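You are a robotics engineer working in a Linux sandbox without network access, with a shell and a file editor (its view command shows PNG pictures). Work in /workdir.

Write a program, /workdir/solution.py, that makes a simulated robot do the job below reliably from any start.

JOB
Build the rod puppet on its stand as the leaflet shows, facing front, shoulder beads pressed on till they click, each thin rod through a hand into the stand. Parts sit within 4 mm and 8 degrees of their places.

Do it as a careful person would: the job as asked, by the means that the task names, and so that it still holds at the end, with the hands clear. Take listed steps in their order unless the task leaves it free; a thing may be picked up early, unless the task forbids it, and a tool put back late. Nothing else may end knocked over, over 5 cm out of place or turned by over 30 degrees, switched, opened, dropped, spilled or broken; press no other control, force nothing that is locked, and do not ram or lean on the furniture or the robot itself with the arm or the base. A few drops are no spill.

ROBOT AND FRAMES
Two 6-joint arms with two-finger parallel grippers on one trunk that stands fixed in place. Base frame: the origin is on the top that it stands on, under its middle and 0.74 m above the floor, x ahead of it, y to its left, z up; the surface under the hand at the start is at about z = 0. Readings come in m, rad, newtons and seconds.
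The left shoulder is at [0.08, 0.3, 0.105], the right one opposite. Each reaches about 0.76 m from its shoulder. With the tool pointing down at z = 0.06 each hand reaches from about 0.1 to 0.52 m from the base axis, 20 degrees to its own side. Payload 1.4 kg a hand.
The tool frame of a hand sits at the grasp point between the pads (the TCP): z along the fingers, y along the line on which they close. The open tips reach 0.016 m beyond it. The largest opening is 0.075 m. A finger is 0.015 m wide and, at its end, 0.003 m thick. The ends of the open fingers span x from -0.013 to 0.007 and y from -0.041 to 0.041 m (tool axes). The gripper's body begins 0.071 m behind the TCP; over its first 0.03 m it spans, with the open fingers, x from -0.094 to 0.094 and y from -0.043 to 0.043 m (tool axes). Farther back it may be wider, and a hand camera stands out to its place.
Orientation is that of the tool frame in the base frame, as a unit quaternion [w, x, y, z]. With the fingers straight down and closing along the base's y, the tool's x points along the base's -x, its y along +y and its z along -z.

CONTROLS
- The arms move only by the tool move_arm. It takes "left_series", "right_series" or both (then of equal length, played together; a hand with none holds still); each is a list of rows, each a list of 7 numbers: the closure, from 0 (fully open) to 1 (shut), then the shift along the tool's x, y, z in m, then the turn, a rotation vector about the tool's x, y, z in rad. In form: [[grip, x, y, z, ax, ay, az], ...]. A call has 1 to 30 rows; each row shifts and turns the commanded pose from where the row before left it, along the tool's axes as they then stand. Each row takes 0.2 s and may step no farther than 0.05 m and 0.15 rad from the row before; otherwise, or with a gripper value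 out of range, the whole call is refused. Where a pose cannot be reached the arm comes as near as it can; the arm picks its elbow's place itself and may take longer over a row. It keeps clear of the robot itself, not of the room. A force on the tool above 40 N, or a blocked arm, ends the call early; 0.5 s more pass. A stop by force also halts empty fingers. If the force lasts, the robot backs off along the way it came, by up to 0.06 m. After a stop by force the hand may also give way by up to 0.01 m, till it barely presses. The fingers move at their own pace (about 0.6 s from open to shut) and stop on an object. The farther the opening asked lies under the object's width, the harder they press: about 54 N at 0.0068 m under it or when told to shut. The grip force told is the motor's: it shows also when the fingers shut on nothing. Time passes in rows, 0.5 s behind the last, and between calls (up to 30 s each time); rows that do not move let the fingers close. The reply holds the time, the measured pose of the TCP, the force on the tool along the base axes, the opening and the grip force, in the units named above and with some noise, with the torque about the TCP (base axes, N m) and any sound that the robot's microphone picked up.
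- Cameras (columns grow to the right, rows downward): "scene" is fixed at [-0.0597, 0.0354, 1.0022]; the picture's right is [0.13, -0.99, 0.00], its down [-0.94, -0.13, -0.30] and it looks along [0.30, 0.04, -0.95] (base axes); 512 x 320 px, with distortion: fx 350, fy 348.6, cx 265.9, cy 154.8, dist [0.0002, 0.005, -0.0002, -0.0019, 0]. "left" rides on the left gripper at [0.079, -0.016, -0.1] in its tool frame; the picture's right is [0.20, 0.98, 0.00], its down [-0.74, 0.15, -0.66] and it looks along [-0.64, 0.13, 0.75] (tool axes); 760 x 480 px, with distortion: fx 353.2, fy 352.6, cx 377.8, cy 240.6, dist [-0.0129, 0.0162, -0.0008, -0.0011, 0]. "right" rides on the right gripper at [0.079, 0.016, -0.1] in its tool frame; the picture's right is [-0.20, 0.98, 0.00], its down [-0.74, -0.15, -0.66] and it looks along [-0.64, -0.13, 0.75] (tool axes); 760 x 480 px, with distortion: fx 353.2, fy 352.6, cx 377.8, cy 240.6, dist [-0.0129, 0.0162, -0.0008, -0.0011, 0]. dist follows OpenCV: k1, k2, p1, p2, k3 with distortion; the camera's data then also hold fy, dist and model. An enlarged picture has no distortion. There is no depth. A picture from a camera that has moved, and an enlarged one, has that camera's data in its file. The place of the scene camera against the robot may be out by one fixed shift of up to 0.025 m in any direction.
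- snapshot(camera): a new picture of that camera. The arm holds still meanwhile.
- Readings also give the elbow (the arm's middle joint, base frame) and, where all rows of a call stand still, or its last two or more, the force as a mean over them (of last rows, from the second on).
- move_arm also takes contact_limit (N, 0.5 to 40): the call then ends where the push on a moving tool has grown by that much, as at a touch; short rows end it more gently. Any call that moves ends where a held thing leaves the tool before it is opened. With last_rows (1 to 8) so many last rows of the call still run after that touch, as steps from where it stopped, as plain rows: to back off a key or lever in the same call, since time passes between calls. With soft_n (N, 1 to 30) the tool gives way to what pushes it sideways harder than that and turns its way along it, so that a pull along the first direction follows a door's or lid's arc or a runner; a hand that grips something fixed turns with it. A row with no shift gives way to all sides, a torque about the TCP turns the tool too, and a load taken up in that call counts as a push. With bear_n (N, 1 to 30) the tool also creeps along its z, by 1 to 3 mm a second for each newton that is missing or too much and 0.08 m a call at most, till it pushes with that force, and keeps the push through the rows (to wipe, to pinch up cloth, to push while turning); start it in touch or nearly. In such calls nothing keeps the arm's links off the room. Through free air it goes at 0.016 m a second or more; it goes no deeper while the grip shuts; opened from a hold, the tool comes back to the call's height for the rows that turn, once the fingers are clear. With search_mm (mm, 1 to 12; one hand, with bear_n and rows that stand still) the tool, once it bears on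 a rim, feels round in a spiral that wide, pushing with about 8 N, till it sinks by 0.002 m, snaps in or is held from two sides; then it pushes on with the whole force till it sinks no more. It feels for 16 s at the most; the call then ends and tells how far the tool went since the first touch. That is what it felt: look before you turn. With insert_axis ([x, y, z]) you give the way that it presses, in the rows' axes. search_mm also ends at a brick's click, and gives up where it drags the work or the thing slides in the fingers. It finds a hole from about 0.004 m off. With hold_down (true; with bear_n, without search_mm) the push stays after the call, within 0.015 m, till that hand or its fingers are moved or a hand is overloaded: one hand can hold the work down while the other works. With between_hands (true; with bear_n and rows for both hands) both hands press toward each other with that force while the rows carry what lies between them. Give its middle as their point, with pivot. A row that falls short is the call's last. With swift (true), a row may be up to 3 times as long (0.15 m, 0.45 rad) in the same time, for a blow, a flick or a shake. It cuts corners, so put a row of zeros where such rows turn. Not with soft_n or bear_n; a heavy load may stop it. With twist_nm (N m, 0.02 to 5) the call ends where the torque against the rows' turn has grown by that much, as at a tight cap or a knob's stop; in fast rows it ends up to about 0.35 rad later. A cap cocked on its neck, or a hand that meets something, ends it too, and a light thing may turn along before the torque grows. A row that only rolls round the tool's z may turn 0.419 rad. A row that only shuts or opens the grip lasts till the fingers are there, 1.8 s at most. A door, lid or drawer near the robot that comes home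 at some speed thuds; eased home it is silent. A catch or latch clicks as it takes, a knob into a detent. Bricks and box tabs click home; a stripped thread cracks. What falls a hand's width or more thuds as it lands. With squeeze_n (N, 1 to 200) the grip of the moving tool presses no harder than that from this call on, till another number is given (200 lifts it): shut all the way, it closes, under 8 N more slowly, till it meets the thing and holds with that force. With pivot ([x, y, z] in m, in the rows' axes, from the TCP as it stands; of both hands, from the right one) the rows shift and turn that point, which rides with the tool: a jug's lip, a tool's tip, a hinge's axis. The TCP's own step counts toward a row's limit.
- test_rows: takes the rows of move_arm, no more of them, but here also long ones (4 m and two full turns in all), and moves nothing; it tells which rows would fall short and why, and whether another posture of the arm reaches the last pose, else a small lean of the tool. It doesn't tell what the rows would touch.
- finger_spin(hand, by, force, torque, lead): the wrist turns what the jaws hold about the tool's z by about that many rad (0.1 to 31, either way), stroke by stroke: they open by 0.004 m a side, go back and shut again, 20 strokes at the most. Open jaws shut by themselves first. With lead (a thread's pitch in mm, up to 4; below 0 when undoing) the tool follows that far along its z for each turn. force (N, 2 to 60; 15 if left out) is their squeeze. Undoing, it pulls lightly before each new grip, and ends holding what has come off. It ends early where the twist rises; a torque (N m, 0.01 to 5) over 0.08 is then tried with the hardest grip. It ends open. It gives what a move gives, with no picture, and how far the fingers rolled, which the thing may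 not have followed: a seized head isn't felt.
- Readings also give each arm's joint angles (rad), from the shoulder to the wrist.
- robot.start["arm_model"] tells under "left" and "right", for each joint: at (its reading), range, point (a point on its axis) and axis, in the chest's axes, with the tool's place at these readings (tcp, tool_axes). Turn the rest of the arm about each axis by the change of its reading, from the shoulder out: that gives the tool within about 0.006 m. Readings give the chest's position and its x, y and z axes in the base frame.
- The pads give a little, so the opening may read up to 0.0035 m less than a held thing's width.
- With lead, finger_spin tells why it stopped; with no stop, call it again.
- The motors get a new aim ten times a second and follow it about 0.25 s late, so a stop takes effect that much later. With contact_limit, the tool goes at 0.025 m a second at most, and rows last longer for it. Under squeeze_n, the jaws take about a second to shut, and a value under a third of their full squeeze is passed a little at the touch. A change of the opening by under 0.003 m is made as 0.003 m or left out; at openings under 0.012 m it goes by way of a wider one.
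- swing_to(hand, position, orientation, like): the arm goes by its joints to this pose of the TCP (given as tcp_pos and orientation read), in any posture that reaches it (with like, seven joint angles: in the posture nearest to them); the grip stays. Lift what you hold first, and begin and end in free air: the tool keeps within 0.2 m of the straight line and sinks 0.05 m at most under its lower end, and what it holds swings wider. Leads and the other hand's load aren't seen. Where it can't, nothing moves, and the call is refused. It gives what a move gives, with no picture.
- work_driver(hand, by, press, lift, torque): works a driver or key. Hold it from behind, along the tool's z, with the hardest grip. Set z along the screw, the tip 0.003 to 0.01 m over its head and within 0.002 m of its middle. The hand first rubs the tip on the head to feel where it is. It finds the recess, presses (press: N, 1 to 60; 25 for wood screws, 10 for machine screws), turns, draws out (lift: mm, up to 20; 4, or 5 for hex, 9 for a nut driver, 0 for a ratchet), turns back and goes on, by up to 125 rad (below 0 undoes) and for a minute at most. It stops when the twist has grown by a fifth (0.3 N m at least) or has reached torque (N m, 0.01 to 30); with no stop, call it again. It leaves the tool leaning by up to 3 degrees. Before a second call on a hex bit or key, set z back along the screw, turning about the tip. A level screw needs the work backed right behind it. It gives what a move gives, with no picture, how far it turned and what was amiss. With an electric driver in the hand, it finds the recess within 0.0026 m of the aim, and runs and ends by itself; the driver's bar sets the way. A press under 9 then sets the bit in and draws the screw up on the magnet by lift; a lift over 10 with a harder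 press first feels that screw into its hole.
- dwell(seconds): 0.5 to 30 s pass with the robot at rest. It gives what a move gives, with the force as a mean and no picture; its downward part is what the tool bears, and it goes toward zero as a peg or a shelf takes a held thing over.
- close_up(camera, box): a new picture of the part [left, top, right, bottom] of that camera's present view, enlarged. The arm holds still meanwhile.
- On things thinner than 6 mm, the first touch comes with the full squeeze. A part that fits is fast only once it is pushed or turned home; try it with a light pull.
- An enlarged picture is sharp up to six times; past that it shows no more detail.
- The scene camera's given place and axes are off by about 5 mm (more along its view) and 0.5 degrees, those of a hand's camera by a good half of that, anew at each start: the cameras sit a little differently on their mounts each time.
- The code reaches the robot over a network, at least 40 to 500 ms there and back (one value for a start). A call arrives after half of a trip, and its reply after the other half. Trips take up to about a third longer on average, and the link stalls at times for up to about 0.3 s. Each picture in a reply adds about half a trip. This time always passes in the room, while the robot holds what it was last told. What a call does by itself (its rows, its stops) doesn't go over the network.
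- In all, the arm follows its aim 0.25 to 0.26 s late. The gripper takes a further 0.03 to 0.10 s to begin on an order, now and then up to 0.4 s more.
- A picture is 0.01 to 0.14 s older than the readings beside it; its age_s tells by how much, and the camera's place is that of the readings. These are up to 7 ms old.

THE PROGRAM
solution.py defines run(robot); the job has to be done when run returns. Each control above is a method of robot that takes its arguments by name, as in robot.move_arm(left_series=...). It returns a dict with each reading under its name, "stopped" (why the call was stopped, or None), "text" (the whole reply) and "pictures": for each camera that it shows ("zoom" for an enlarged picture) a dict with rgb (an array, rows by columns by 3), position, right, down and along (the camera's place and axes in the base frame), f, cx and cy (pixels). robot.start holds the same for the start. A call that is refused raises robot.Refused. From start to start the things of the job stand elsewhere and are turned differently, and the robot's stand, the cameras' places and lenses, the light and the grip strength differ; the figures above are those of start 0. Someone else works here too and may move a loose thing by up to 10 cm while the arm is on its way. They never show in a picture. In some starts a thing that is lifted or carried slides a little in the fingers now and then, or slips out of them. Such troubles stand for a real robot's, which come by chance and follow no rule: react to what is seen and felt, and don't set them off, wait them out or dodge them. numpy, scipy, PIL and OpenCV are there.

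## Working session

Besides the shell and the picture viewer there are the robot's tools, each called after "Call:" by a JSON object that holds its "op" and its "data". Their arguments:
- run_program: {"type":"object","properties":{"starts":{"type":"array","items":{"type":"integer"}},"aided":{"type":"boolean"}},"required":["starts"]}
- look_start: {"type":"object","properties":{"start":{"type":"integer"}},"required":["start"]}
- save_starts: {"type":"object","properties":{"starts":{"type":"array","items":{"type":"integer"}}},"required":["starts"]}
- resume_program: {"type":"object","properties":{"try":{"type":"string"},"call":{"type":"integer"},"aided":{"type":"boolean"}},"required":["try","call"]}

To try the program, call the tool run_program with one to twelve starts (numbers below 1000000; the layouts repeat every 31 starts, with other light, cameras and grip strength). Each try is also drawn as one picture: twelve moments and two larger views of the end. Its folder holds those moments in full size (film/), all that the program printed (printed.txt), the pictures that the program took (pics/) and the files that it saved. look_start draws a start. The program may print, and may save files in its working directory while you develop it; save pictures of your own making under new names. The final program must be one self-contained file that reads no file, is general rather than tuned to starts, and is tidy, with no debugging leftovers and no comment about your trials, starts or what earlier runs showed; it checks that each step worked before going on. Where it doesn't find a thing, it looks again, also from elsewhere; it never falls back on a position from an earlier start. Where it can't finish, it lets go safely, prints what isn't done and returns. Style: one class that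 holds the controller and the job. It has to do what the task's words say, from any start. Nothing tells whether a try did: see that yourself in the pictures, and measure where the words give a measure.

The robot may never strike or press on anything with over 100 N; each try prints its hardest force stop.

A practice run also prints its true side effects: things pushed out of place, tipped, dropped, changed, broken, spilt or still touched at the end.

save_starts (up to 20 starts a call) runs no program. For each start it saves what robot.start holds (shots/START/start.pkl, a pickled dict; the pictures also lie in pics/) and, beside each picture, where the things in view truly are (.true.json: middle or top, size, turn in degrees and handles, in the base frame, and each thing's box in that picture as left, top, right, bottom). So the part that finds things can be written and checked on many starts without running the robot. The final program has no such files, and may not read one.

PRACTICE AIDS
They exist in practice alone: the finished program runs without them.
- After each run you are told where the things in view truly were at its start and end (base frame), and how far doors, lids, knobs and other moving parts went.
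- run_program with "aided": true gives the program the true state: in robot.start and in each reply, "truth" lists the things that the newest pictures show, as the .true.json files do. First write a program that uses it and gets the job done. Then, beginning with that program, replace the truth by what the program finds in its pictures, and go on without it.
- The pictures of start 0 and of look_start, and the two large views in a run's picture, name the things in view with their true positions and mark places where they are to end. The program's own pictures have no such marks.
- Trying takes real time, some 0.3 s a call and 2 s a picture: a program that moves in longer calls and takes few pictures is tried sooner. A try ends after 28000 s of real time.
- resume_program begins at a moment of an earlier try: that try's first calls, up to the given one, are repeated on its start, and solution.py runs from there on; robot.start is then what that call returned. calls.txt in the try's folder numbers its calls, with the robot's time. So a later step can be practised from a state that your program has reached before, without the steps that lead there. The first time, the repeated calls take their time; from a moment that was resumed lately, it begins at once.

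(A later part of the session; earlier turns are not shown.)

```bash
cd /workdir && cat src/c_fitting.py
```

```text
# ---------------------------------------------------------------- fitting things to pictures

TONE_LOW, TONE_STEP, TONE_COUNT = np.array([-1.6, -1.2, -2.4]), np.array([0.05, 0.04, 0.1]), np.array([60, 60, 40])


def tones(view, pixels):
    """Redness, blueness and brightness at the pixels, as logarithms relative to the table's colour."""
    levels = np.log(sample(view.rgb, pixels) + np.float32(8)) - view.balance
    levels[..., [0, 2]] -= levels[..., [1]]
    return levels[..., [0, 2, 1]]


def likeness_table():
    """For every colour, how well each tone suits it, from 0 to 1. The last row, for NOTHING, is all ones."""
    cells = TONE_LOW + (np.indices(TONE_COUNT).reshape(3, -1).T + 0.5) * TONE_STEP
    rows = [np.min([(((cells - shade[:3]) / shade[3:]) ** 2).sum(1) for shade in SHADES[colour]], 0)
            for colour in sorted(SHADES)]
    return np.exp(-0.25 * np.maximum(np.array([*rows, 0 * rows[0]]) - 4, 0)).astype(np.float32)


LIKENESS = likeness_table()


def tone_cells(tone):
    cell = np.clip((tone - TONE_LOW) / TONE_STEP, 0, TONE_COUNT - 1).astype(int)
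    return (cell[..., 0] * TONE_COUNT[1] + cell[..., 1]) * TONE_COUNT[2] + cell[..., 2]


def edge_scores(view, edges, pixels, reach):
    """From 0 to 1, how much the picture looks like these edges when they are laid at these pixels."""
    sides = [tones(view, pixels + sign * edges.across * reach) for sign in (-1, 1)]
    cells = [tone_cells(side) for side in sides]
    contrast = (sides[0] - sides[1]) ** 2 @ np.array([2.0, 2.0, 1.0])
    score = contrast / (contrast + 0.012)
    for k in (0, 1):
        known = 0.1 + 0.9 * LIKENESS[edges.colours[k], cells[k]]
        score *= np.where(edges.colours[k] == NOTHING, 1 - 0.5 * LIKENESS[edges.colours[1 - k], cells[k]], known)
    return score


def expected_edges(thing, view, things, most):
    """A thing's visible edges with their pixels and with how these move as the thing moves."""
    edges = visible_edges(thing, view, [t for t in [*things, *view.robot] if t is not thing])
    if len(edges.points) < 6:
        return None
    chosen = np.unique(np.linspace(0, len(edges.points) - 1, most).astype(int))
    points, normals = edges.points[chosen], edges.normals[chosen]
    axes = thing.pose[:3, :3].T
    moves = np.concatenate([np.broadcast_to(axes[:, None], (3, *points.shape)),
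                            np.cross(axes[:, None], points - thing.pose[:3, 3])])
    pixels = project(view, points)
    along = unit(project(view, points + 0.01 * unit(np.cross(normals, points - view.pose[:3, 3]))) - pixels)
    across = along[:, ::-1] * [1, -1]
    scale = ((project(view, points + 0.01 * normals) - pixels) * across).sum(1) / 0.01
    return Record(points=points, normals=normals, colours=edges.colours[:, chosen], pixels=pixels, moves=moves,
                  across=across * np.sign(scale)[:, None], scale=np.abs(scale),
                  flow=(project(view, points + 1e-4 * moves) - pixels) / 1e-4)


def search(thing, views, things, rounds=4, tries=250):
    """Moves a thing, within its doubt, to where its edges suit the views best. Gives the score there."""
    shown = [(view, edges) for view in views if (edges := expected_edges(thing, view, things, 70))]
    if not shown:
        return 0.0
    chance = np.random.default_rng(0)
    root = np.linalg.cholesky(thing.doubt)
    best, spread, score = np.zeros(6), 1.3 * np.eye(6), 0.0
    for _ in range(rounds):
        guesses = best + chance.normal(size=(tries, 6)) @ spread.T * np.linspace(0, 1.2, tries)[:, None] ** 0.5
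        scores = -0.002 * (guesses ** 2).sum(1)
        for view, edges in shown:
            blur = np.sqrt(np.mean(np.tensordot((root @ spread).T, edges.flow, 1) ** 2) * 6)
            reach = np.maximum(np.clip(0.5 * blur, 0.5 * edges.scale, thing.shape.radius / 14 * edges.scale), 1.8)
            pixels = edges.pixels + np.tensordot(guesses @ root.T, edges.flow, 1)
            scores += edge_scores(view, edges, pixels, reach[:, None]).sum(1) / sum(len(e.points) for _, e in shown)
        elite = guesses[np.argsort(-scores)[:tries // 14]]
        best, score = elite[0], scores.max()
        spread = np.linalg.cholesky(0.35 * np.cov(elite.T) + 0.05 * spread @ spread.T)
    thing.pose = thing.pose @ from_step(root @ best)
    return score


def measure_edges(view, edges, reach):
    """How far each edge truly lies from where it is expected (mm), and how clear it is."""
    span = np.maximum(reach * edges.scale, 1.5)
    offsets = np.linspace(-1.3, 1.3, 23)[:, None] * span
    pixels = edges.pixels + offsets[..., None] * edges.across
    stride = np.maximum(0.12 * span, 1)[:, None] * edges.across
    slope = length(sum(sample(view.rgb, pixels + aside + stride).astype(float) - sample(view.rgb, pixels + aside - stride)
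                       for aside in np.multiply.outer([-1.5, 0, 1.5], edges.across[:, ::-1] * [1, -1])))
    before, here, after = slope[:-2], slope[1:-1], slope[2:]
    clear = edge_scores(view, edges, pixels[1:-1], np.maximum(0.6 * edges.scale, 2)[:, None])
    clear *= (here >= before) & (here > after)
    peak = np.argmax(clear * np.sqrt(here) * np.exp(-0.5 * (offsets[1:-1] / span) ** 2), 0), np.arange(len(span))
    between = (after[peak] - before[peak]) / np.maximum(2 * (2 * here[peak] - before[peak] - after[peak]), 1e-6)
    found = offsets[1:-1][peak] + np.clip(between, -0.5, 0.5) * (offsets[1] - offsets[0])
    return found / edges.scale, clear[peak] * np.minimum(here[peak] / 20, 1)


def refine(movers, views, things, priors):
    """Fits several things to the edges in several views at once, allowing for a small error of each view.

    Sets each thing's pose, doubt and support (how much of its outline the pictures bear out)."""
    count = 6 * len(movers)
    size = count + len(views) * (3 + len(movers))
    errors = np.zeros(size - count)
    for reach in (1.8, 1.0, 0.6):
        rows, gaps, weights, noises, tally = [], [], [], [], np.zeros((len(movers), 2))
        for (v, view), (m, thing) in itertools.product(enumerate(views), enumerate(movers)):
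            edges = expected_edges(thing, view, things, 260)
            if not edges:
                continue
            row, first = np.zeros((len(edges.points), size)), count + v * (3 + len(movers))
            row[:, 6 * m:6 * m + 6] = (edges.moves * edges.normals).sum(2).T
            row[:, first:first + 3] = edges.normals * view.error
            outward = ((edges.points - edges.points.mean(0)) * edges.normals).sum(1)
            noise = np.hypot(0.15, 0.25 / edges.scale)
            row[:, first + 3 + m] = 0.6 * noise * outward / (np.abs(outward).mean() + 0.1)
            known = row[:, count:] @ errors
            edges.pixels = edges.pixels + (known * edges.scale)[:, None] * edges.across
            gap, clear = measure_edges(view, edges, reach)
            tally[m] += clear.sum(), len(clear)
            rows.append(row), gaps.append(gap + known), noises.append(noise)
            weights.append(clear ** 2 * min(1, 50 / len(clear)) / noise ** 2)
        for thing, (borne, expected) in zip(movers, tally):
            thing.support, thing.shown = borne / max(expected, 12), int(expected)
        if not rows:
            return
        rows, gaps, weights, noises = map(np.concatenate, (rows, gaps, weights, noises))
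        belief, start, step = np.eye(size), np.zeros(size), np.r_[np.zeros(count), errors]
        for m, (thing, (prior, doubt)) in enumerate(zip(movers, priors)):
            belief[6 * m:6 * m + 6, 6 * m:6 * m + 6] = np.linalg.inv(doubt)
            start[6 * m:6 * m + 6] = to_step(invert(thing.pose) @ prior)
        for width in np.geomspace(4 * reach, 1.3, 6):
            weighted = rows.T * weights / (1 + ((gaps - rows @ step) / (width * noises)) ** 2 / 2) ** 2
            doubt = np.linalg.inv(belief + weighted @ rows)
            step = doubt @ (belief @ start + weighted @ gaps)
        errors = step[count:]
        for m, thing in enumerate(movers):
            thing.pose = thing.pose @ from_step(step[6 * m:6 * m + 6])
            thing.doubt = doubt[6 * m:6 * m + 6, 6 * m:6 * m + 6]


def fit(movers, views, things):
    priors = [(thing.pose, thing.doubt) for thing in movers]
    for thing in movers:
        search(thing, views, things)
    refine(movers, views, things, priors)


def align(view, thing, things):
    """Shifts a view sideways until a thing of known pose suits it."""
    doubt = doubt_of((1.6 * view.error, 1.6 * view.error, 0.1), 0.01, pose(thing.pose[:3, :3].T @ view.pose[:3, :3]))
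    seen = thing_at(thing.kind, thing.pose, doubt)
    if search(seen, [view], [other for other in things if other is not thing]) > 0.25:
        view.pose = shift(thing.pose[:3, 3] - seen.pose[:3, 3]) @ view.pose


def colour_match(thing, views, things):
    """From 0 to 1, how well the views show a thing's colours where it should be."""
    points = apply(thing.pose, line_points(thing.shape, np.array([500.0, 0, 0]), 5)[0])
    points = points[::len(points) // 150 + 1]
    points = points + 2 * unit(middle_of(thing) - points)
    matches = [np.zeros(3)]
    for view in views:
        pixels, eye = project(view, points), view.pose[:3, 3]
        _, colours, index = hit_things([thing, *things, *view.robot], eye, unit(points - eye))
        matches.append(likeness(view, pixels[None], colours)[0][(index == 0) & inside(view, pixels)])
    return np.concatenate(matches).mean()


def middle_of(thing):
    return apply(thing.pose, thing.shape.middle)


def doubt_of(shifts, turns, about=np.eye(4)):
    """Covariance of a thing's pose from deviations in mm and degrees along the axes of a frame fixed to it."""
    turn, lever = about[:3, :3], np.cross(np.eye(3), about[:3, 3])
    carry = np.block([[turn, lever @ turn], [np.zeros((3, 3)), turn]])
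    return carry @ np.diag(np.r_[np.broadcast_to(shifts, 3), np.radians(np.broadcast_to(turns, 3))] ** 2) @ carry.T
```

```bash
cd /workdir && cat src/d_table.py src/e_finding.py src/f_arm.py
```

```text
# ---------------------------------------------------------------- the table's grain as a map

MAP_LOW, MAP_SIZE = np.array([-250, -850]), np.array([1150, 1700])


def table_colour(views):
    """The logarithm of the table's colour in one camera: the commonest reddish brown that it sees."""
    pixels = np.concatenate([view.rgb[::6, ::6].reshape(-1, 3) for view in views]).astype(float) + 8
    redness = np.log(pixels[:, 0] / pixels[:, 1])
    reddish = np.percentile(redness, 92)
    return np.log(np.median(pixels[np.abs(redness - reddish + 0.04) < 0.09], 0)).astype(np.float32)


def pixel_grid(view, step):
    return np.stack(np.meshgrid(*(np.arange(step / 2 - 0.5, size, step) for size in view.size)), -1)


def likeness(view, pixels, colour):
    return LIKENESS[colour, tone_cells(tones(view, pixels))]


def table_grain(view, steepness):
    """The grain of the bare table in a view, seen from straight above at one cell to the mm, and where it is valid."""
    grid = pixel_grid(view, 4)
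    tone, lines = tones(view, grid), sight_lines(view, grid)
    bare = (np.abs(tone[..., :2]) < 0.14).all(-1) & (np.abs(tone[..., 2] + 0.3) < 0.9) & (lines[..., 2] < -steepness)
    bare = ndimage.median_filter(bare, 3)
    if bare.sum() < 50:
        return None
    cells = np.clip(on_level(view, grid[bare])[:, :2] - MAP_LOW, 0, MAP_SIZE).astype(int)
    low, size = cells.min(0), np.ptp(cells, axis=0)
    if size.min() < 40:
        return None
    lens = np.array([[view.f, 0, view.centre[0]], [0, view.f, view.centre[1]], [0, 0, 1]])
    warp = lens @ invert(view.pose)[:3] @ np.c_[[0, 1, 0, 0], [1, 0, 0, 0], [*(low + MAP_LOW), 0, 1]]
    level, valid = (cv2.warpPerspective(image, warp, tuple(size[::-1].tolist()), flags=cv2.WARP_INVERSE_MAP | cv2.INTER_LINEAR)
                    for image in (np.log(view.rgb[..., 1] + np.float32(8)), cv2.resize(bare.astype(np.float32), view.size)))
    valid = (valid > 0.8).astype(np.float32)
    fine, coarse = (cv2.GaussianBlur(level * valid, (0, 0), s) / (cv2.GaussianBlur(valid, (0, 0), s) + 1e-6) for s in (0.8, 5))
    return Record(grain=np.clip(fine - coarse, -0.08, 0.08) * valid, valid=valid > 0, low=low,
                  window=tuple(slice(a, a + n) for a, n in zip(low, size)))


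def extend_map(chart, view, steepness):
    seen = table_grain(view, steepness)
    if seen:
        np.copyto(chart[seen.window], seen.grain, where=chart[seen.window] == 0)


def match_grain(view, chart, reach, half=16):
    """Pixels of the view and the places on the map whose grain they show."""
    seen, pixels, places = table_grain(view, 0.36), [], []
    if not seen:
        return np.zeros((0, 2)), np.zeros((0, 3))
    whole = cv2.blur((seen.valid & (chart[seen.window] != 0)).astype(np.float32), (2 * half + 1,) * 2,
                     borderType=cv2.BORDER_CONSTANT) > 0.98
    cells = np.unique((on_level(view, pixel_grid(view, 36 if reach > 10 else 22)).reshape(-1, 3)[:, :2] - MAP_LOW) // 14, axis=0)
    cells = 14 * cells.astype(int)
    wide = half + reach
    cells = cells[np.all((cells >= np.maximum(seen.low, wide)) & (cells < np.minimum(seen.low + whole.shape, MAP_SIZE - wide)), 1)]
    for cell in cells[whole[tuple((cells - seen.low).T)]]:
        (i, j), (k, m) = cell, cell - seen.low
        scores = cv2.matchTemplate(chart[i - wide:i + wide + 1, j - wide:j + wide + 1],
                                   seen.grain[k - half:k + half + 1, m - half:m + half + 1], cv2.TM_CCOEFF_NORMED)
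        a, b = np.unravel_index(scores.argmax(), scores.shape)
        top = scores[max(a - 1, 0):a + 2, max(b - 1, 0):b + 2]
        if top.shape != (3, 3) or top[1, 1] < 0.55:
            continue
        mixed = (top[0, 2] + top[2, 0] - top[0, 0] - top[2, 2]) / 4
        bend = np.array([[2 * top[1, 1] - top[0, 1] - top[2, 1], mixed], [mixed, 2 * top[1, 1] - top[1, 0] - top[1, 2]]])
        if np.linalg.eigvalsh(bend)[0] > 0.01:
            between = np.linalg.solve(bend, [top[2, 1] - top[0, 1], top[1, 2] - top[1, 0]]) / 2
            pixels.append(project(view, [*(cell + MAP_LOW), 0]))
            places.append([*(cell + MAP_LOW + (a, b) - reach + between), 0])
    return np.reshape(pixels, (-1, 2)), np.reshape(places, (-1, 3))


def solve_view(view, prior, spread):
    """Sets a view's pose, and its doubt, from its matches with the map. Gives the matches' errors in pixels."""
    def errors(step):
        view.pose = prior @ from_step(step)
        return (project(view, view.places) - view.pixels).ravel()

    step, belief = to_step(invert(prior) @ view.pose), np.linalg.inv(doubt_of(spread, 0.3 * spread))
    for width in (8, 3, 1.2, 0.7, 0.7):
        gaps = errors(step)
        slopes = np.array([errors(step + 1e-5 * unit_step) - gaps for unit_step in np.eye(6)]) / 1e-5
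        weighted = slopes * np.repeat(1 / (1 + (length(gaps.reshape(-1, 2)) / width) ** 2) ** 2, 2) / 0.4 ** 2
        view.doubt = np.linalg.inv(belief + weighted @ slopes.T)
        step = step - view.doubt @ (belief @ step + weighted @ gaps)
    return errors(step).reshape(-1, 2)


def locate_view(view, chart, reaches):
    """Corrects the pose of a hand camera's view by the table's grain. Tells whether that worked."""
    prior = view.pose
    for reach in reaches:
        view.pixels, view.places = match_grain(view, chart, reach)
        if len(view.pixels) >= 8:
            flat = on_level(view, view.pixels)[:, :2]
            agreed = cv2.findHomography(flat, view.places[:, :2], cv2.RANSAC, 0.7 + reach / 25)[1][:, 0] > 0
            view.pixels, view.places = view.pixels[agreed], view.places[agreed]
        if len(view.pixels) >= 8 and reach > 10:
            start = view.pose
            def errors(step):
                view.pose = start @ from_step(step)
                return np.r_[(project(view, view.places) - view.pixels).ravel(), step[:3] / 10]
            errors(least_squares(errors, np.zeros(6)).x)
        if len(view.pixels) < 8 or (length(solve_view(view, prior, reaches[0] / 5)) < 0.8 + reach / 25).sum() < 8:
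            view.pose = prior
            return False
    return True
# ---------------------------------------------------------------- finding things on the table

TABLE_MIDDLE, TABLE_REACH = np.array([300, 0]), np.array([400, 720])


def level_map(views, grid, colour, height):
    """How much the views agree that a colour lies at this height over each place of the grid."""
    points = np.dstack([grid, np.full(grid.shape[:2], height)]).astype(np.float32)
    total, count = np.zeros(grid.shape[:2]), np.full(grid.shape[:2], 0.2)
    for view in views:
        pixels = project(view, points)
        shown = inside(view, pixels)
        if shown.any():
            window = ndimage.find_objects(shown.astype(int))[0]
            shown = shown[window] * sample(view.unhidden, pixels[window] / 8 - 0.44)
            total[window] += shown * likeness(view, pixels[window], colour)
            count[window] += shown
    return (total / count).astype(np.float32)


def likely_poses(kind, rest, views, middle, reach, count, cell=3):
    """Poses, about a middle, at which the colours seen from above suit a thing that rests in the given way."""
    form = SHAPES[kind]
    grid = middle + np.stack(np.meshgrid(*(np.arange(-r, r, cell) for r in reach), indexing="ij"), -1)
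    half = int((length(apply(rest, form.middle)[:2]) + form.radius + 20) / cell)
    eye = 1e4 * UP
    lines = unit(np.c_[np.indices((2 * half + 1,) * 2).reshape(2, -1).T * cell - half * cell, np.zeros((2 * half + 1) ** 2)] - eye)
    depth, colours, _ = (a.reshape(2 * half + 1, -1) for a in hit_things([thing_at(kind, rest)], eye, lines))
    layers = []
    for colour in set(colours.ravel()) - {NOTHING, BORE}:
        patch = (colours == colour).astype(np.float32)
        if patch.sum() > 0.05 * (colours != NOTHING).sum():
            ring = cv2.dilate(patch, cv2.getStructuringElement(cv2.MORPH_ELLIPSE, (11, 11))) - patch
            layers.append((level_map(views, grid, colour, eye[2] - np.median(depth[patch > 0])),
                           patch / patch.sum() - 0.7 * ring / ring.sum()))
    yaws = np.arange(0, 360, 360 if kind in ROUND and abs(rest[2, 2]) > 0.99 else 5)
    best, turn = np.full(grid.shape[:2], -np.inf), np.zeros(grid.shape[:2])
    for yaw in yaws:
        spin = cv2.getRotationMatrix2D((half, half), float(yaw), 1)
        score = sum(cv2.filter2D(level, -1, cv2.warpAffine(kernel, spin, kernel.shape)) for level, kernel in layers)
        best, turn = np.maximum(score, best), np.where(score > best, np.radians(yaw), turn)
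    peaks = np.argwhere((best == ndimage.maximum_filter(best, 7)) & (best > 0.1))
    peaks = sorted(map(tuple, peaks), key=lambda peak: -best[peak])[:count]
    return [upright(*grid[peak], turn[peak]) @ rest for peak in peaks]


def best_views(views, point, count):
    """The views that show a point largest."""
    def size(view):
        pixel = project(view, point)
        return inside(view, pixel, 12) * sample(view.unhidden, pixel[None, None] / 8)[0, 0] * view.f / length(point - view.pose[:3, 3])

    return [view for view in sorted(views, key=size, reverse=True)[:count] if size(view) > 0]


def sliding_doubt(thing, slide, turn):
    """The doubt of a thing that rests on the table."""
    tip = 0.05 if abs(thing.pose[2, 2]) > 0.999 else 2.5
    return doubt_of((slide, slide, 0.2 + tip / 3), (tip, tip, turn), pose(thing.pose[:3, :3].T, thing.shape.middle))


def contents(holder, names):
    """The named parts, where their holder bears them."""
    return {name: thing_at(STEPS[name].kind, holder.pose @ shift(at), doubt_of(1, 2))
            for name, at in HOLDERS.get(holder.kind, {}).items() if name in names}


def try_pose(kind, frame, views, things, inside_it=()):
    """The thing fitted near a pose on the table, turned whichever way suits the views best, with its merit."""
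    views, trials = best_views(views, apply(frame, SHAPES[kind].middle), 5), []
    turns = 1 if kind in ROUND or frame[2, 2] < 0.99 else 8 if kind == "head" else 2
    for yaw in np.arange(turns) * 2 * np.pi / turns:
        thing = thing_at(kind, frame @ upright(0, 0, yaw))
        prior = thing.pose, sliding_doubt(thing, 12 if kind in HOLDERS else 3, 15 if kind == "head" else 5)
        thing.doubt = prior[1]
        trials.append((search(thing, views, things, rounds=5), thing, prior))
    trials = sorted(trials, key=lambda trial: -trial[0])[:2]
    for _, thing, prior in trials:
        thing.doubt = prior[1] / 4
        search(thing, views, things)
        refine([thing], views, things, [prior])
        parts = list(contents(thing, inside_it).values())
        fit(parts, views, [thing, *things])
        thing.merit = np.mean([t.support for t in [thing, *parts]]) * colour_match(thing, views, things + parts)
        thing.merit *= min(thing.shown / 60, 1)
    return max((thing for _, thing, _ in trials), key=lambda thing: thing.merit)


def chest_mark(torso, views, things):
    """Above zero where the views show the gold V on the side taken for the torso's front, below zero otherwise."""
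    total = 0.0
    for view in views:
        eye = view.pose[:3, 3]
        facing = unit(eye - middle_of(torso)) @ torso.pose[:3, 0]
        points = apply(torso.pose, list(itertools.product([13.5 * np.sign(facing)], range(-8, 9, 2), range(18, 43, 2))))
        pixels = project(view, points)
        shown = inside(view, pixels) & (hit_things([torso, *things, *view.robot], eye, unit(points - eye))[2] == 0)
        if abs(facing) > 0.35 and shown.mean() > 0.7 and view.f > 0.7 * length(eye - points[0]):
            redness = tones(view, pixels[None, shown])[0, :, 0]
            total += facing * np.clip((np.ptp(np.percentile(redness, [15, 92])) - 0.35) / 0.15, -1, 1)
    return total
# ---------------------------------------------------------------- the arms

# Joints, as counted here: azimuth, shoulder, elbow, wrist pitch, wrist yaw, roll.
SIDES = {"left": 1, "right": -1}
JOINT_LOW = np.array([-2.5, -1.53, 0.45, -1.53, -1.53, -2.05])
JOINT_HIGH = np.array([2.5, 2.05, 3.0, 1.53, 1.53, 2.05])
UPPER_ARM, FOREARM, FOREARM_BEND, WRIST = 264.0, 252.24, 0.24017, 74.3
WRIST_TO_TOOL = np.array([44.0, 0.0, 166.0])
WIDEST = 75.0
FINGERTIP = np.array([6.5, 1.5, 16.0])
PAD = np.array([1.0, 0.0, 9.0])
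# Sections through a finger: z, least x, thickness. Its edge on the camera's side is at x = 7.5.
FINGER = np.array([(16, -6, 3.4), (-10, -28, 7.2), (-17, -35, 8.5), (-41, -62, 18), (-56, -95, 24), (-68, -95, 24)])


def arm_base(side):
    return np.array([60.0, 300.0 * SIDES[side], 105.0])


def joint_turn(angles, axis, then=(0, 0, 0)):
    """Poses that turn by the angles about x, y or z and then step along the turned axes."""
    frames = np.tile(np.eye(4), (*np.shape(angles), 1, 1))
    i, j = (axis + 1) % 3, (axis + 2) % 3
    frames[..., i, i] = frames[..., j, j] = np.cos(angles)
    frames[..., j, i], frames[..., i, j] = np.sin(angles), -np.sin(angles)
    frames[..., :3, 3] = frames[..., :3, :3] @ np.asarray(then, float)
    return frames


def link_frames(side, joints):
    """Frames at the elbow, at the forearm's end, at the wrist's middle and at the tool."""
    q = np.moveaxis(joints, -1, 0)
    elbow = shift(arm_base(side)) @ joint_turn(q[0], 2, (20, 0, 0)) @ joint_turn(q[1], 1, UPPER_ARM * UP)
    forearm = elbow @ joint_turn(q[2] - FOREARM_BEND, 1, FOREARM * UP)
    wrist = forearm @ joint_turn(q[3] + FOREARM_BEND, 1, WRIST * UP)
    return elbow, forearm, wrist, wrist @ joint_turn(-q[4], 0) @ joint_turn(q[5], 2, WRIST_TO_TOOL)


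def solve_joints(side, tools):
    """The joint angles for tool poses; not a number where they are out of reach."""
    wrist = tools[..., :3, 3] - tools[..., :3, :3] @ WRIST_TO_TOOL - arm_base(side)
    azimuth = np.arctan2(wrist[..., 1], wrist[..., 0])
    turn = joint_turn(-azimuth, 2) @ tools
    slant = np.arctan2(turn[..., 0, 2], turn[..., 2, 2]) % (2 * np.pi)
    out, up = length(wrist[..., :2]) - 20 - WRIST * np.sin(slant), wrist[..., 2] - WRIST * np.cos(slant)
    with np.errstate(invalid="ignore"):
        bend = np.arccos((out ** 2 + up ** 2 - UPPER_ARM ** 2 - FOREARM ** 2) / (2 * UPPER_ARM * FOREARM))
    shoulder = np.arctan2(out, up) - np.arctan2(FOREARM * np.sin(bend), UPPER_ARM + FOREARM * np.cos(bend))
    return np.stack([azimuth, shoulder, bend + FOREARM_BEND, slant - shoulder - bend - FOREARM_BEND,
                     np.arcsin(np.clip(turn[..., 1, 2], -1, 1)), np.arctan2(turn[..., 1, 0], turn[..., 1, 1])], -1)


def joint_room(joints):
    """How far the tightest joint is from its limit."""
    return np.nan_to_num(np.minimum(joints - JOINT_LOW, JOINT_HIGH - joints), nan=-1).min(-1)


def tool_at(arm, joints):
    """Where the tool truly is, on the table's map, when the joints read so."""
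    return arm.footing @ link_frames(arm.side, joints + arm.offsets)[3]


def joints_for(arm, tools):
    return solve_joints(arm.side, invert(arm.footing) @ tools) - arm.offsets


def calibrate(arm):
    """Fits an arm's footing, joint offsets and camera mount to its located views. Gives the weighted errors."""
    spread = np.r_[15, 15, 4, np.full(3, 0.02), np.full(6, 0.05), np.full(3, arm.mount_spread), np.full(3, 0.006)]
    joints, unseen, weights = (np.array(column) for column in zip(*(
        (s.joints, invert(s.pose), np.linalg.cholesky(np.linalg.inv(s.doubt + doubt_of(0.4, 0.12))).T) for s in arm.sightings)))

    def errors(values):
        arm.calibration, actual, foot = values, values * spread, shift(arm_base(arm.side) * [1, 1, 0])
        arm.footing = foot @ from_step(actual[:6]) @ invert(foot)
        arm.offsets, arm.mount = actual[6:12], arm.given_mount @ from_step(actual[12:])
        gaps = unseen @ tool_at(arm, joints) @ arm.mount
        gaps = np.c_[gaps[:, :3, 3], Rotation.from_matrix(gaps[:, :3, :3]).as_rotvec()]
        return np.r_[(weights @ gaps[..., None]).ravel(), values]

    return errors(least_squares(errors, arm.calibration, loss="soft_l1", f_scale=2, ftol=1e-4).x)


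def find_fingertips(views, mount, opening):
    """The camera's mount, shifted so that the open fingers' tips lie where its views show them, or None."""
    view = Record(**{**vars(views[0]), "pose": mount})
    tips = np.array([(FINGERTIP + [0, opening / 2, 0]) * [1, side, 1] for side in (-1, 1)])
    found = []
    for tip in tips:
        ahead = unit(project(view, tip) - project(view, tip - 10 * UP))
        steps = np.arange(-40, 40, 0.25)
        grid = project(view, tip) + steps[:, None, None] * ahead + steps[:, None] * ahead[::-1] * [1, -1]
        redness = np.percentile([sample(v.rgb, grid).astype(float) @ [1, 0, -1] for v in views], 75, axis=0)
        blobs = ndimage.label(redness < (np.percentile(redness[:40], 8) + np.median(redness[-100:])) / 2)[0]
        rows, columns = np.nonzero(blobs == 1 + np.bincount(blobs[0], minlength=2)[1:].argmax())
        if not len(rows):
            return None
        found.append(grid[rows.max(), int(round(columns[rows > rows.max() - 10].mean()))])

    def errors(offset):
        view.pose = shift(offset) @ mount
        return (project(view, tips) - found).ravel()

    result = least_squares(errors, np.zeros(3))
    return shift(result.x) @ mount if np.abs(result.fun).max() < 2.5 and length(result.x) < 14 else None
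```

```bash
cd /workdir && cat src/g_planning.py src/h_choosing.py; cat tools/dev.py tools/ed.py tools/ga.py
```

```text
# ---------------------------------------------------------------- keeping clear

def beads_along(start, end, radius, count):
    return [(*place, radius) for place in np.linspace(start, end, count)]


# Balls (x, y, z, radius) that cover the links, in the frames that link_frames gives.
LINK_BALLS = [np.array(balls) for balls in (
    beads_along((0, 0, -150), (0, 0, -50), 45, 3) + [(0, 0, 0, 55)],
    beads_along((-45, 0, -215), (-8, 0, -50), 48, 4) + [(0, 0, 0, 48)],
    [(-15, 0, -35, 45), (-25, 0, 0, 48)],
    [ball for y in (-35, -12, 12, 35) for ball in beads_along((-84, y, -78), (-6, y, -78), 18, 4)]
    + beads_along((-44, 0, -115), (-44, 0, -185), 36, 3) + [(-84, 0, -102, 20)] + beads_along((0, 0, -124), (64, 0, -118), 15, 4))]


def finger_balls():
    balls = []
    for z in (14, 10, 5, -1, -8, -16, -25, -35, -46, -58):
        least, thickness = (np.interp(-z, -FINGER[:, 0], column) for column in FINGER.T[1:])
        radius = thickness / 2
        balls += beads_along((least + radius, radius, z), (7.5 - radius, radius, z), radius, 4 if z > 0 else 6)
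    return np.array(balls)


FINGER_BALLS = finger_balls()


def hand_balls(side, opening):
    finger = FINGER_BALLS + [0, opening / 2, 0, 0]
    return np.r_[finger, finger * [1, -1, 1, 1], LINK_BALLS[3], [(87, -17 * SIDES[side], -114, 23)]]


def thing_balls(thing):
    points = line_points(thing.shape, np.array([500.0, 0, 0]), 9)[0]
    return points[np.unique(points // 7, axis=0, return_index=True)[1]]


@functools.lru_cache(64)
def hand_shape(side, opening):
    fingers = [block([(x, way * (opening / 2 + y), z) for z, least, thick in FINGER[first:last] for x in (least, 7.5)
                      for y in (0, thick)], GREY) for way in (-1, 1) for first, last in ((0, 3), (2, 4), (3, 6))]
    camera = -17 * SIDES[side]
    return shape(lathe([(29, -90, GREY), (29, -200, GREY), (0, -200)], (-44, 0, 0))
                 + limb((-16, 0, -125), (85, camera, -120), 9, 9, [(0, GREY)]),
                 [*fingers, box((-96, 7), (-48, 48), (-90, -61), GREY), box((-95, -72), (-20, 20), (-111, -90), GREY),
                  box((76, 100), (camera - 13, camera + 13), (-127, -109), GREY)])


LINK_SHAPES = [shape([cone for *at, radius in balls for cone in ball(at, radius - 4, GREY)]) for balls in LINK_BALLS[:3]]
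TURRET = shape(lathe([(58, 0, GREY), (45, 20, GREY), (58, 110, GREY), (40, 160, GREY), (0, 160)]))
MAST = shape(lathe([(58, 0, GREY), (58, 15, GREY), (35, 60, GREY), (35, 1000)]))


def arm_things(arm, joints, opening):
    """An arm as things that hide, or stand in the way of, others. The last is its hand."""
    frames = link_frames(arm.side, joints + arm.offsets)
    return [Record(shape=form, pose=arm.footing @ frame)
            for form, frame in zip([*LINK_SHAPES, hand_shape(arm.side, round(opening))], frames)]


def clearance(centres, radii, things, enough):
    """For each row of balls, the least gap to the things and to the table, counted up to what is enough."""
    gaps = np.minimum((centres[..., 2] - radii).min(1), enough)
    for thing in things:
        squares = ((centres - apply(thing.pose, thing.shape.middle)) ** 2).sum(2)
        rows, columns = np.nonzero(squares < (thing.shape.radius + radii + enough) ** 2)
        if len(rows):
            found = gap_to_shape(thing.shape, apply(invert(thing.pose), centres[rows, columns]))
            np.minimum.at(gaps, rows, found - radii[columns])
    return gaps


def arm_clearance(arm, joints, opening, things, enough, load=(), flare=0.0):
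    """The least gap of an arm, and of its load's points (tool frame), in each posture.

    With a flare, the arm counts as thicker by that share of the distance from its fingertips."""
    hand = np.r_[hand_balls(arm.side, 0), np.c_[np.reshape(load, (-1, 3)), np.ones(len(load))]]
    groups, frames = [*LINK_BALLS[:3], hand], arm.footing @ np.array(link_frames(arm.side, joints + arm.offsets))
    centres = [balls[:, :3] @ frame[:, :3, :3].transpose(0, 2, 1) + frame[:, None, :3, 3]
               for balls, frame in zip(groups, frames)]
    spread = np.outer(opening, np.repeat([0.5, -0.5], len(FINGER_BALLS)))
    centres[3][:, :2 * len(FINGER_BALLS)] += spread[..., None] * frames[3][:, None, :3, 1]
    far = np.r_[np.full(sum(map(len, LINK_BALLS[:3])), 200), length((hand[:, :3] - PAD)[:, ::2]) - 10]
    return clearance(np.concatenate(centres, 1), np.concatenate(groups)[:, 3] + flare * np.maximum(far, 0), things, enough)


JOINT_LEVER = np.array([400, 400, 350, 250, 200, 130])


def between(start, end, stride):
    """Postures from just after the start to the end, such that no point moves much more than a stride."""
    count = int(np.ceil(max(length((end - start) * JOINT_LEVER) / stride, 1)))
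    return np.linspace(start, end, count + 1)[1:]


def find_way(start, goal, gap_of, wanted=28):
    """Postures that lead from start to goal with a good gap to everything, or None."""
    ends = np.array([start, goal])
    end_gaps = gap_of(ends, wanted)

    def free_steps(a, b):
        path = between(a, b, 12)
        needed = (end_gaps - 3 + 0.12 * length((path[:, None] - ends) * JOINT_LEVER)).min(1)
        blocked = np.flatnonzero(gap_of(path, wanted) < np.minimum(needed, wanted - 3))
        return (path[:max(blocked[0] - 1, 0)], False) if len(blocked) else (path, True)

    def grow(tree, towards):
        branch = min(tree, key=lambda branch: length((branch[-1] - towards) * JOINT_LEVER))
        steps, arrived = free_steps(branch[-1], towards)
        if len(steps):
            tree.append([*branch, steps[-1]])
        return len(steps), arrived

    if free_steps(start, goal)[1]:
        return [goal]
    chance, trees, ways = np.random.default_rng(0), ([[start]], [[goal]]), []
    for turn in range(600):
        near = ends[turn % 2] + chance.random() ** 2 * (ends[1 - turn % 2] - ends[turn % 2])
        near = near + (chance.normal(size=6) * 70 - [0, 90, 30, 0, 0, 0]) / JOINT_LEVER * chance.uniform(0.3, 1 + turn / 200)
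        if grow(trees[turn % 2], np.clip(near, JOINT_LOW + 0.06, JOINT_HIGH - 0.06))[0]:
            if grow(trees[1 - turn % 2], trees[turn % 2][-1][-1])[1]:
                ways.append(trees[0][-1] + trees[1][-1][-2::-1])
        if len(ways) >= 3:
            break
    if not ways:
        return None
    way = min(ways, key=lambda way: length(np.diff(way, axis=0) * JOINT_LEVER).sum())
    short = [start]
    while len(way) > 1:
        way = way[next(k for k in range(len(way) - 1, 0, -1) if k == 1 or free_steps(way[0], way[k])[1]):]
        short.append(way[0])
    return short[1:]
# ---------------------------------------------------------------- choosing grips and viewpoints

def hold(at, width, closing=(0,), cost=0.0):
    """A way to hold a thing: the pads' middle, the width there, and the lines of closing in degrees from its x."""
    return Record(at=np.array(at, float), width=width, closing=closing, cost=cost)


def arm_holds(side):
    return [hold((0, 0, 12.5), 15.5, (-15, 0, 15)), hold((0, 0, 13.5), 15.5, (-30, 30), 0.7),
            hold(HAND_RING * [1, side, 1] - 2 * UP, 13.5, (75, 90, 105), 2.5)]


HOLDS = {
    "main rod": [hold((0, 0, z), 12) for z in (150, 164, 178)],
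    "thin rod": [hold((0, 0, 120), 12)],
    "skirt": [hold((0, 0, z), 58 - 0.27 * z) for z in (48, 58, 68)],
    "sash": [hold((0, 0, 11.5), 39)],
    "torso": [hold((0, 0, 38), 29), hold((0, 0, 45), 64, (90,), 1)]
             + [hold((0, y, 45), 6, range(-60, 61, 15), 1.5) for y in (-29, 29)],
    "red arm": arm_holds(-1),
    "blue arm": arm_holds(1),
    "bead": [hold((0, 0, 13), 14)],
    "collar": [hold((0, 0, 11), 34)],
    "head": [hold((0, 0, 71.5), 10, range(0, 180, 15))],
    "crown": [hold((0, 0, 11.5), 37)],
}
SPINS = np.array([upright(0, 0, yaw) for yaw in np.radians(np.arange(0, 360, 10))])
HOVER = 18


def height_of(kind):
    return SHAPES[kind].rims[:, 2].max()


def approach_height(kind):
    return max(height_of(kind) - HOLDS[kind][0].at[2] + 30, 40)


def tool_holding(at, closing, tilt):
    """The tool's pose with its pads at a point; a tilt below zero puts the camera under the hand."""
    turn = rotation(UP * np.radians(closing + 90)) @ rotation([0, -np.radians(tilt), 0]) * [1, -1, -1]
    return pose(turn, at) @ shift(-PAD)


def grip_table(rows):
    return np.rec.array(rows, dtype=[("tool", float, (4, 4)), ("width", float), ("cost", float)])


@functools.cache
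def grips_of(kind):
    """The tool poses, in a thing's frame, with which a hand may hold it; the width and awkwardness of each."""
    rows = []
    for way in HOLDS[kind]:
        balls = np.concatenate([hand_balls(side, way.width + spare) for side, spare in zip(SIDES, (3, 12))])
        margins = balls[:, 3] + 0.08 * np.maximum(-balls[:, 2], 0)
        for closing, half, tilt in itertools.product(way.closing, [0] if kind in ROUND else [0, 180], range(-72, 37, 6)):
            tool = tool_holding(way.at, closing + half, tilt)
            if (gap_to_shape(SHAPES[kind], apply(tool, balls[:, :3])) - np.where(balls[:, 2] > -60, balls[:, 3], margins)).min() > 0.2:
                rows.append((tool, way.width, way.cost + (tilt / 60) ** 2))
    return grip_table(rows)


def opening_for(width):
    """How far the fingers stand apart on their way to and from a grip of this width."""
    return np.minimum(width + np.where(width < 8, 12, 16), WIDEST)


def stroke_costs(arm, tools, openings, rise, things):
    """How awkward it is to move the tool straight up from each pose and back; infinite where that cannot be done."""
    joints = np.array([joints_for(arm, shift(height * UP) @ tools) for height in np.linspace(0, rise, 2 + int(rise / 45))])
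    room = joint_room(joints).min(0)
    far = length(tools[:, :2, 3] - arm_base(arm.side)[:2])
    costs = np.where(room > 0.07, 0.25 / np.clip(room, 0.07, 0.5) + (far / 450) ** 2, np.inf)
    for postures, flare, price in [*((postures, 0.04, np.inf) for postures in joints), (joints[0], 0.12, 1.5)]:
        left = np.flatnonzero(np.isfinite(costs))
        for some in np.array_split(left, len(left) // 300 + 1):
            costs[some] += np.where(arm_clearance(arm, postures[some], openings[some], things, 2, flare=flare) > 0.7, 0, price)
    return costs


def best_strokes(arm, kind, frames, grips, rise, things):
    """For a thing in each of some poses, held with each grip: the least cost, and its pose spun to give that."""
    spun = np.asarray(frames)[:, None] @ (SPINS if kind in ROUND else SPINS[:1])
    tools = spun[:, :, None] @ grips.tool
    level, costs = np.abs(tools[..., 2, 1]) < 0.12, np.full(tools.shape[:3], np.inf)
    costs[level] = stroke_costs(arm, tools[level], (opening_for(grips.width) * level)[level], rise, things)
    return Record(costs=costs.min(1), poses=spun[np.arange(len(spun))[:, None], costs.argmin(1)])


def viewpoints(arm, point, things, steepness, chance, count=5000):
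    """Postures, well clear of the things, in which an arm's camera faces a point. The nearest come first."""
    back = chance.normal(size=(count, 3))
    back[:, 2] = steepness * np.abs(back[:, 2])
    along, distance = -unit(back), np.sort(chance.uniform(140, 520, count))
    right = unit(np.cross(along, chance.normal(size=(count, 3))))
    cameras = np.tile(np.eye(4), (count, 1, 1))
    aside = rotation(chance.uniform((-0.36, -0.4, 0), (0, 0.4, 0), (count, 3)))
    cameras[:, :3, :3] = np.stack([right, np.cross(along, right), along], -1) @ aside
    cameras[:, :3, 3] = point - along * distance[:, None]
    joints = joints_for(arm, cameras @ invert(arm.mount))
    joints = joints[joint_room(joints) > 0.12]
    return joints[arm_clearance(arm, joints, WIDEST, things, 46) > 45]


def edge_knowledge(thing, view, things, point, reach):
    """The inverse covariance of a thing's place, as its edges near a point would give it in a view."""
    edges = visible_edges(thing, view, [other for other in [*things, *view.robot] if other is not thing])
    normals = edges.normals[length(edges.points - point) < reach]
    floor = np.hypot(0.1, 0.4 * length(point - view.pose[:3, 3]) / view.f)
    return np.linalg.inv(np.linalg.inv(normals.T @ normals / 0.6 ** 2 + 1e-4 * np.eye(3)) + floor ** 2 * np.eye(3))


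def vagueness(knowledge):
    """How uncertain the places of some things are against each other, in mm; their heights count less."""
    return np.sqrt(np.diag(np.linalg.inv(knowledge + np.eye(3) / 9).sum(0)) @ [1, 1, 0.2])
"""dev harness: log.txt, fit overlays (ov/), state pickles per step (state_<step>.pkl) for resume (tmp/resume.txt = path of state)"""
import os
os.environ['OPENBLAS_NUM_THREADS']='1'
from dv import overlay
from ga import *
import traceback
cv2.setNumThreads(1)
S=Record(calls=0,t=0,n=0,reply=None,depth=0)
def log(*a):
    with open('log.txt','a') as f: print('%4d %4.0f'%(S.calls,S.t),*a,file=f)
def v(x,p=1): return '('+' '.join('%.*f'%(p,a) for a in np.ravel(x))+')'
class Spy:
    def __init__(s,r): s.r=r;s.start=r.start;s.Refused=r.Refused
    def __getattr__(s,n):
        def call(**k):
            try: r=getattr(s.r,n)(**k)
            except s.Refused as e: log('REFUSED',n,str(e)[:200]);raise
            S.calls+=1;S.t=r.get('t',S.t)
            if 'left_opening' in r: S.reply=r
            if r.get('stopped'): log('STOPPED',r['stopped'])
            for l in r['text'].split('\n'):
                if any(w in l.lower() for w in('sound','click','thud','short','clear of')): log('TEXT',l[:200])
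            return r
        return call
def wrap(name,before=None,after=None):
    f=getattr(PuppetBuilder,name,None)
    if not f: return
    def g(b,*a,**k):
        if before: before(b,*a,**k)
        try: r=f(b,*a,**k)
        except Setback as e:
            if not hasattr(e,'seen'): e.seen=1;log('SETBACK',name,type(e).__name__,e)
            raise
        if after: after(r,b,*a,**k)
        return r
    setattr(PuppetBuilder,name,g)
def force(arm): return v(S.reply[arm.side+'_contact_force'],0)
def ov(b,tag,things,views):
    os.makedirs('ov',exist_ok=True);ims=[]
    for w in views:
        im=(255*(w.rgb/255)**.8).astype(np.uint8)
        for t,c in zip(things[::-1],((0,255,255),(255,0,255),(0,255,0))):
            for p in project(w,visible_edges(t,w,[o for o in b.around()+w.robot if o is not t]).points): cv2.circle(im,(int(p[0]*16),int(p[1]*16)),16,c,-1,cv2.LINE_AA,4)
        ims.append(im[:,120:640] if im.shape[1]>700 else im)
    if ims: mont('ov/%04d_%s.jpg'%(S.calls,tag),ims,len(ims))
_fit=G['fit']
def fit2(m,views,things):
    p=[t.pose for t in m];_fit(m,views,things);S.last=(m,views)
    if len(views)<5 and m:
        log('  fit',''.join(w.camera[0] for w in views),*['%s s%d/%d d%s r%s'%(t.kind,100*t.support,t.shown,v(t.pose[:3,3]-q[:3,3]),v(np.degrees(Rotation.from_matrix(t.pose[:3,:3]@q[:3,:3].T).as_rotvec()))) for t,q in zip(m,p)]);ov(S.b,m[-1].kind.replace(' ',''),m,views)
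G['fit']=fit2
def save(b,name):
    r=b.robot;b.robot=None;pickle.dump((vars(b),S.calls),open('state_%s.pkl'%name.replace(' ','_'),'wb'));b.robot=r;log('=== STEP',name,'cpu %.0f'%time.process_time())
def pl(p,b,n): log('plan',n,p.arm.side,'tilt %d w%d cost %.1f at%s'%(np.degrees(np.arcsin(p.grip.tool[2,0])),p.grip.width,p.cost,v(p.start[:3,3],0)),'spot'+v(p.spot[:2,3],0) if getattr(p,'spot',None) is not None else '',v(getattr(p,'turns',[])[-1:],2))
wrap('add_part',save);wrap('plan',None,pl);wrap('plan_turn',None,pl)
wrap('find',None,lambda r,b,n,*a,**k:log('find',n,n in b.things,r and ('%.2f'%r.merit,v(r.pose[:3,3],0))))
wrap('explore',None,lambda r,b,V,h:log('explore',len(h),[(w.camera,getattr(w,'located',0)) for w in r]))
wrap('carry',None,lambda r,b,arm,f,h,*a,**k:log('  carry %.1f'%h,v(r),'F',force(arm),'op %.1f'%arm.opening))
wrap('pick',None,lambda r,b,n,p:log('picked op %.1f'%p.arm.opening,'off',v(apply(p.arm.grip@p.grip.tool,PAD)-PAD)))
wrap('measure',None,lambda r,b,arm,par,m,*a:log(' measured',v(apply(invert(par.pose@shift(m)),arm.held.pose[:3,3])),'tilt',v(np.degrees(arm.held.pose[:2,2])),v(np.degrees(par.pose[:2,2]))))
wrap('is_home',None,lambda r,b,n:log('home',n,r,v(to_step(invert(b.seat_of(n))@b.things[n].pose)*[1,1,1,57.3,57.3,57.3])))
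wrap('let_go',lambda b,*a:log('let go'))
_cm=G['chest_mark']
def cm(*a):
    r=_cm(*a);log('chest %.2f'%r);return r
G['chest_mark']=cm
def run(robot):
    r=Spy(robot)
    try:
        if robot.start.get('t',99)>1:
            w=open('/workdir/tmp/resume.txt').read().split();k=os.getcwd().split('start')[1].split('_')[0]
            d,S.calls=pickle.load(open('/workdir/runs/'+[x for x in w if x.split('/')[0].split('start')[1].split('_')[0]==k][0],'rb'))
            b=S.b=PuppetBuilder.__new__(PuppetBuilder);vars(b).update(d);b.robot=r
            for t in b.things.values(): t.shape=SHAPES[t.kind]
            b.take_readings(r.dwell(seconds=0.5))
        else:
            b=S.b=PuppetBuilder(r);b.look_around()
        for n in STEPS:
            if n not in b.built: b.add_part(n)
        b.park_both();print('done')
    except Exception as e:
        log('ERROR',[(f.name,f.lineno) for f in traceback.extract_tb(e.__traceback__) if f.filename=="src"],repr(e));print(b.built[-1:],repr(e))
def sub(f,a,b):
    f='/workdir/src/'+f+'.py';s=open(f).read();assert a in s,a;open(f,'w').write(s.replace(a,b,1))
def redef(f,text):
    "replace the def (method or function) of the same name by the text"
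    import re
    f='/workdir/src/'+f+'.py';s=open(f).read();text=text.strip('\n')+'\n'
    ind,name=re.search(r'^( *)def (\w+)\(',text,re.M).groups()
    m=re.search(r'^%sdef %s\(.*\n(?:\n*%s +\S.*\n)*'%(ind,name,ind),s,re.M);assert m,name
    open(f,'w').write(s[:m.start()]+text+s[m.end():])
from ds import *
import glob,os,time
G=load_src([os.path.basename(f)[:-3] for f in sorted(glob.glob('/workdir/src/*.py'))]);globals().update({k:v for k,v in G.items() if k[:2]!='__'})
np.set_printoptions(precision=2,suppress=True,linewidth=160)
```

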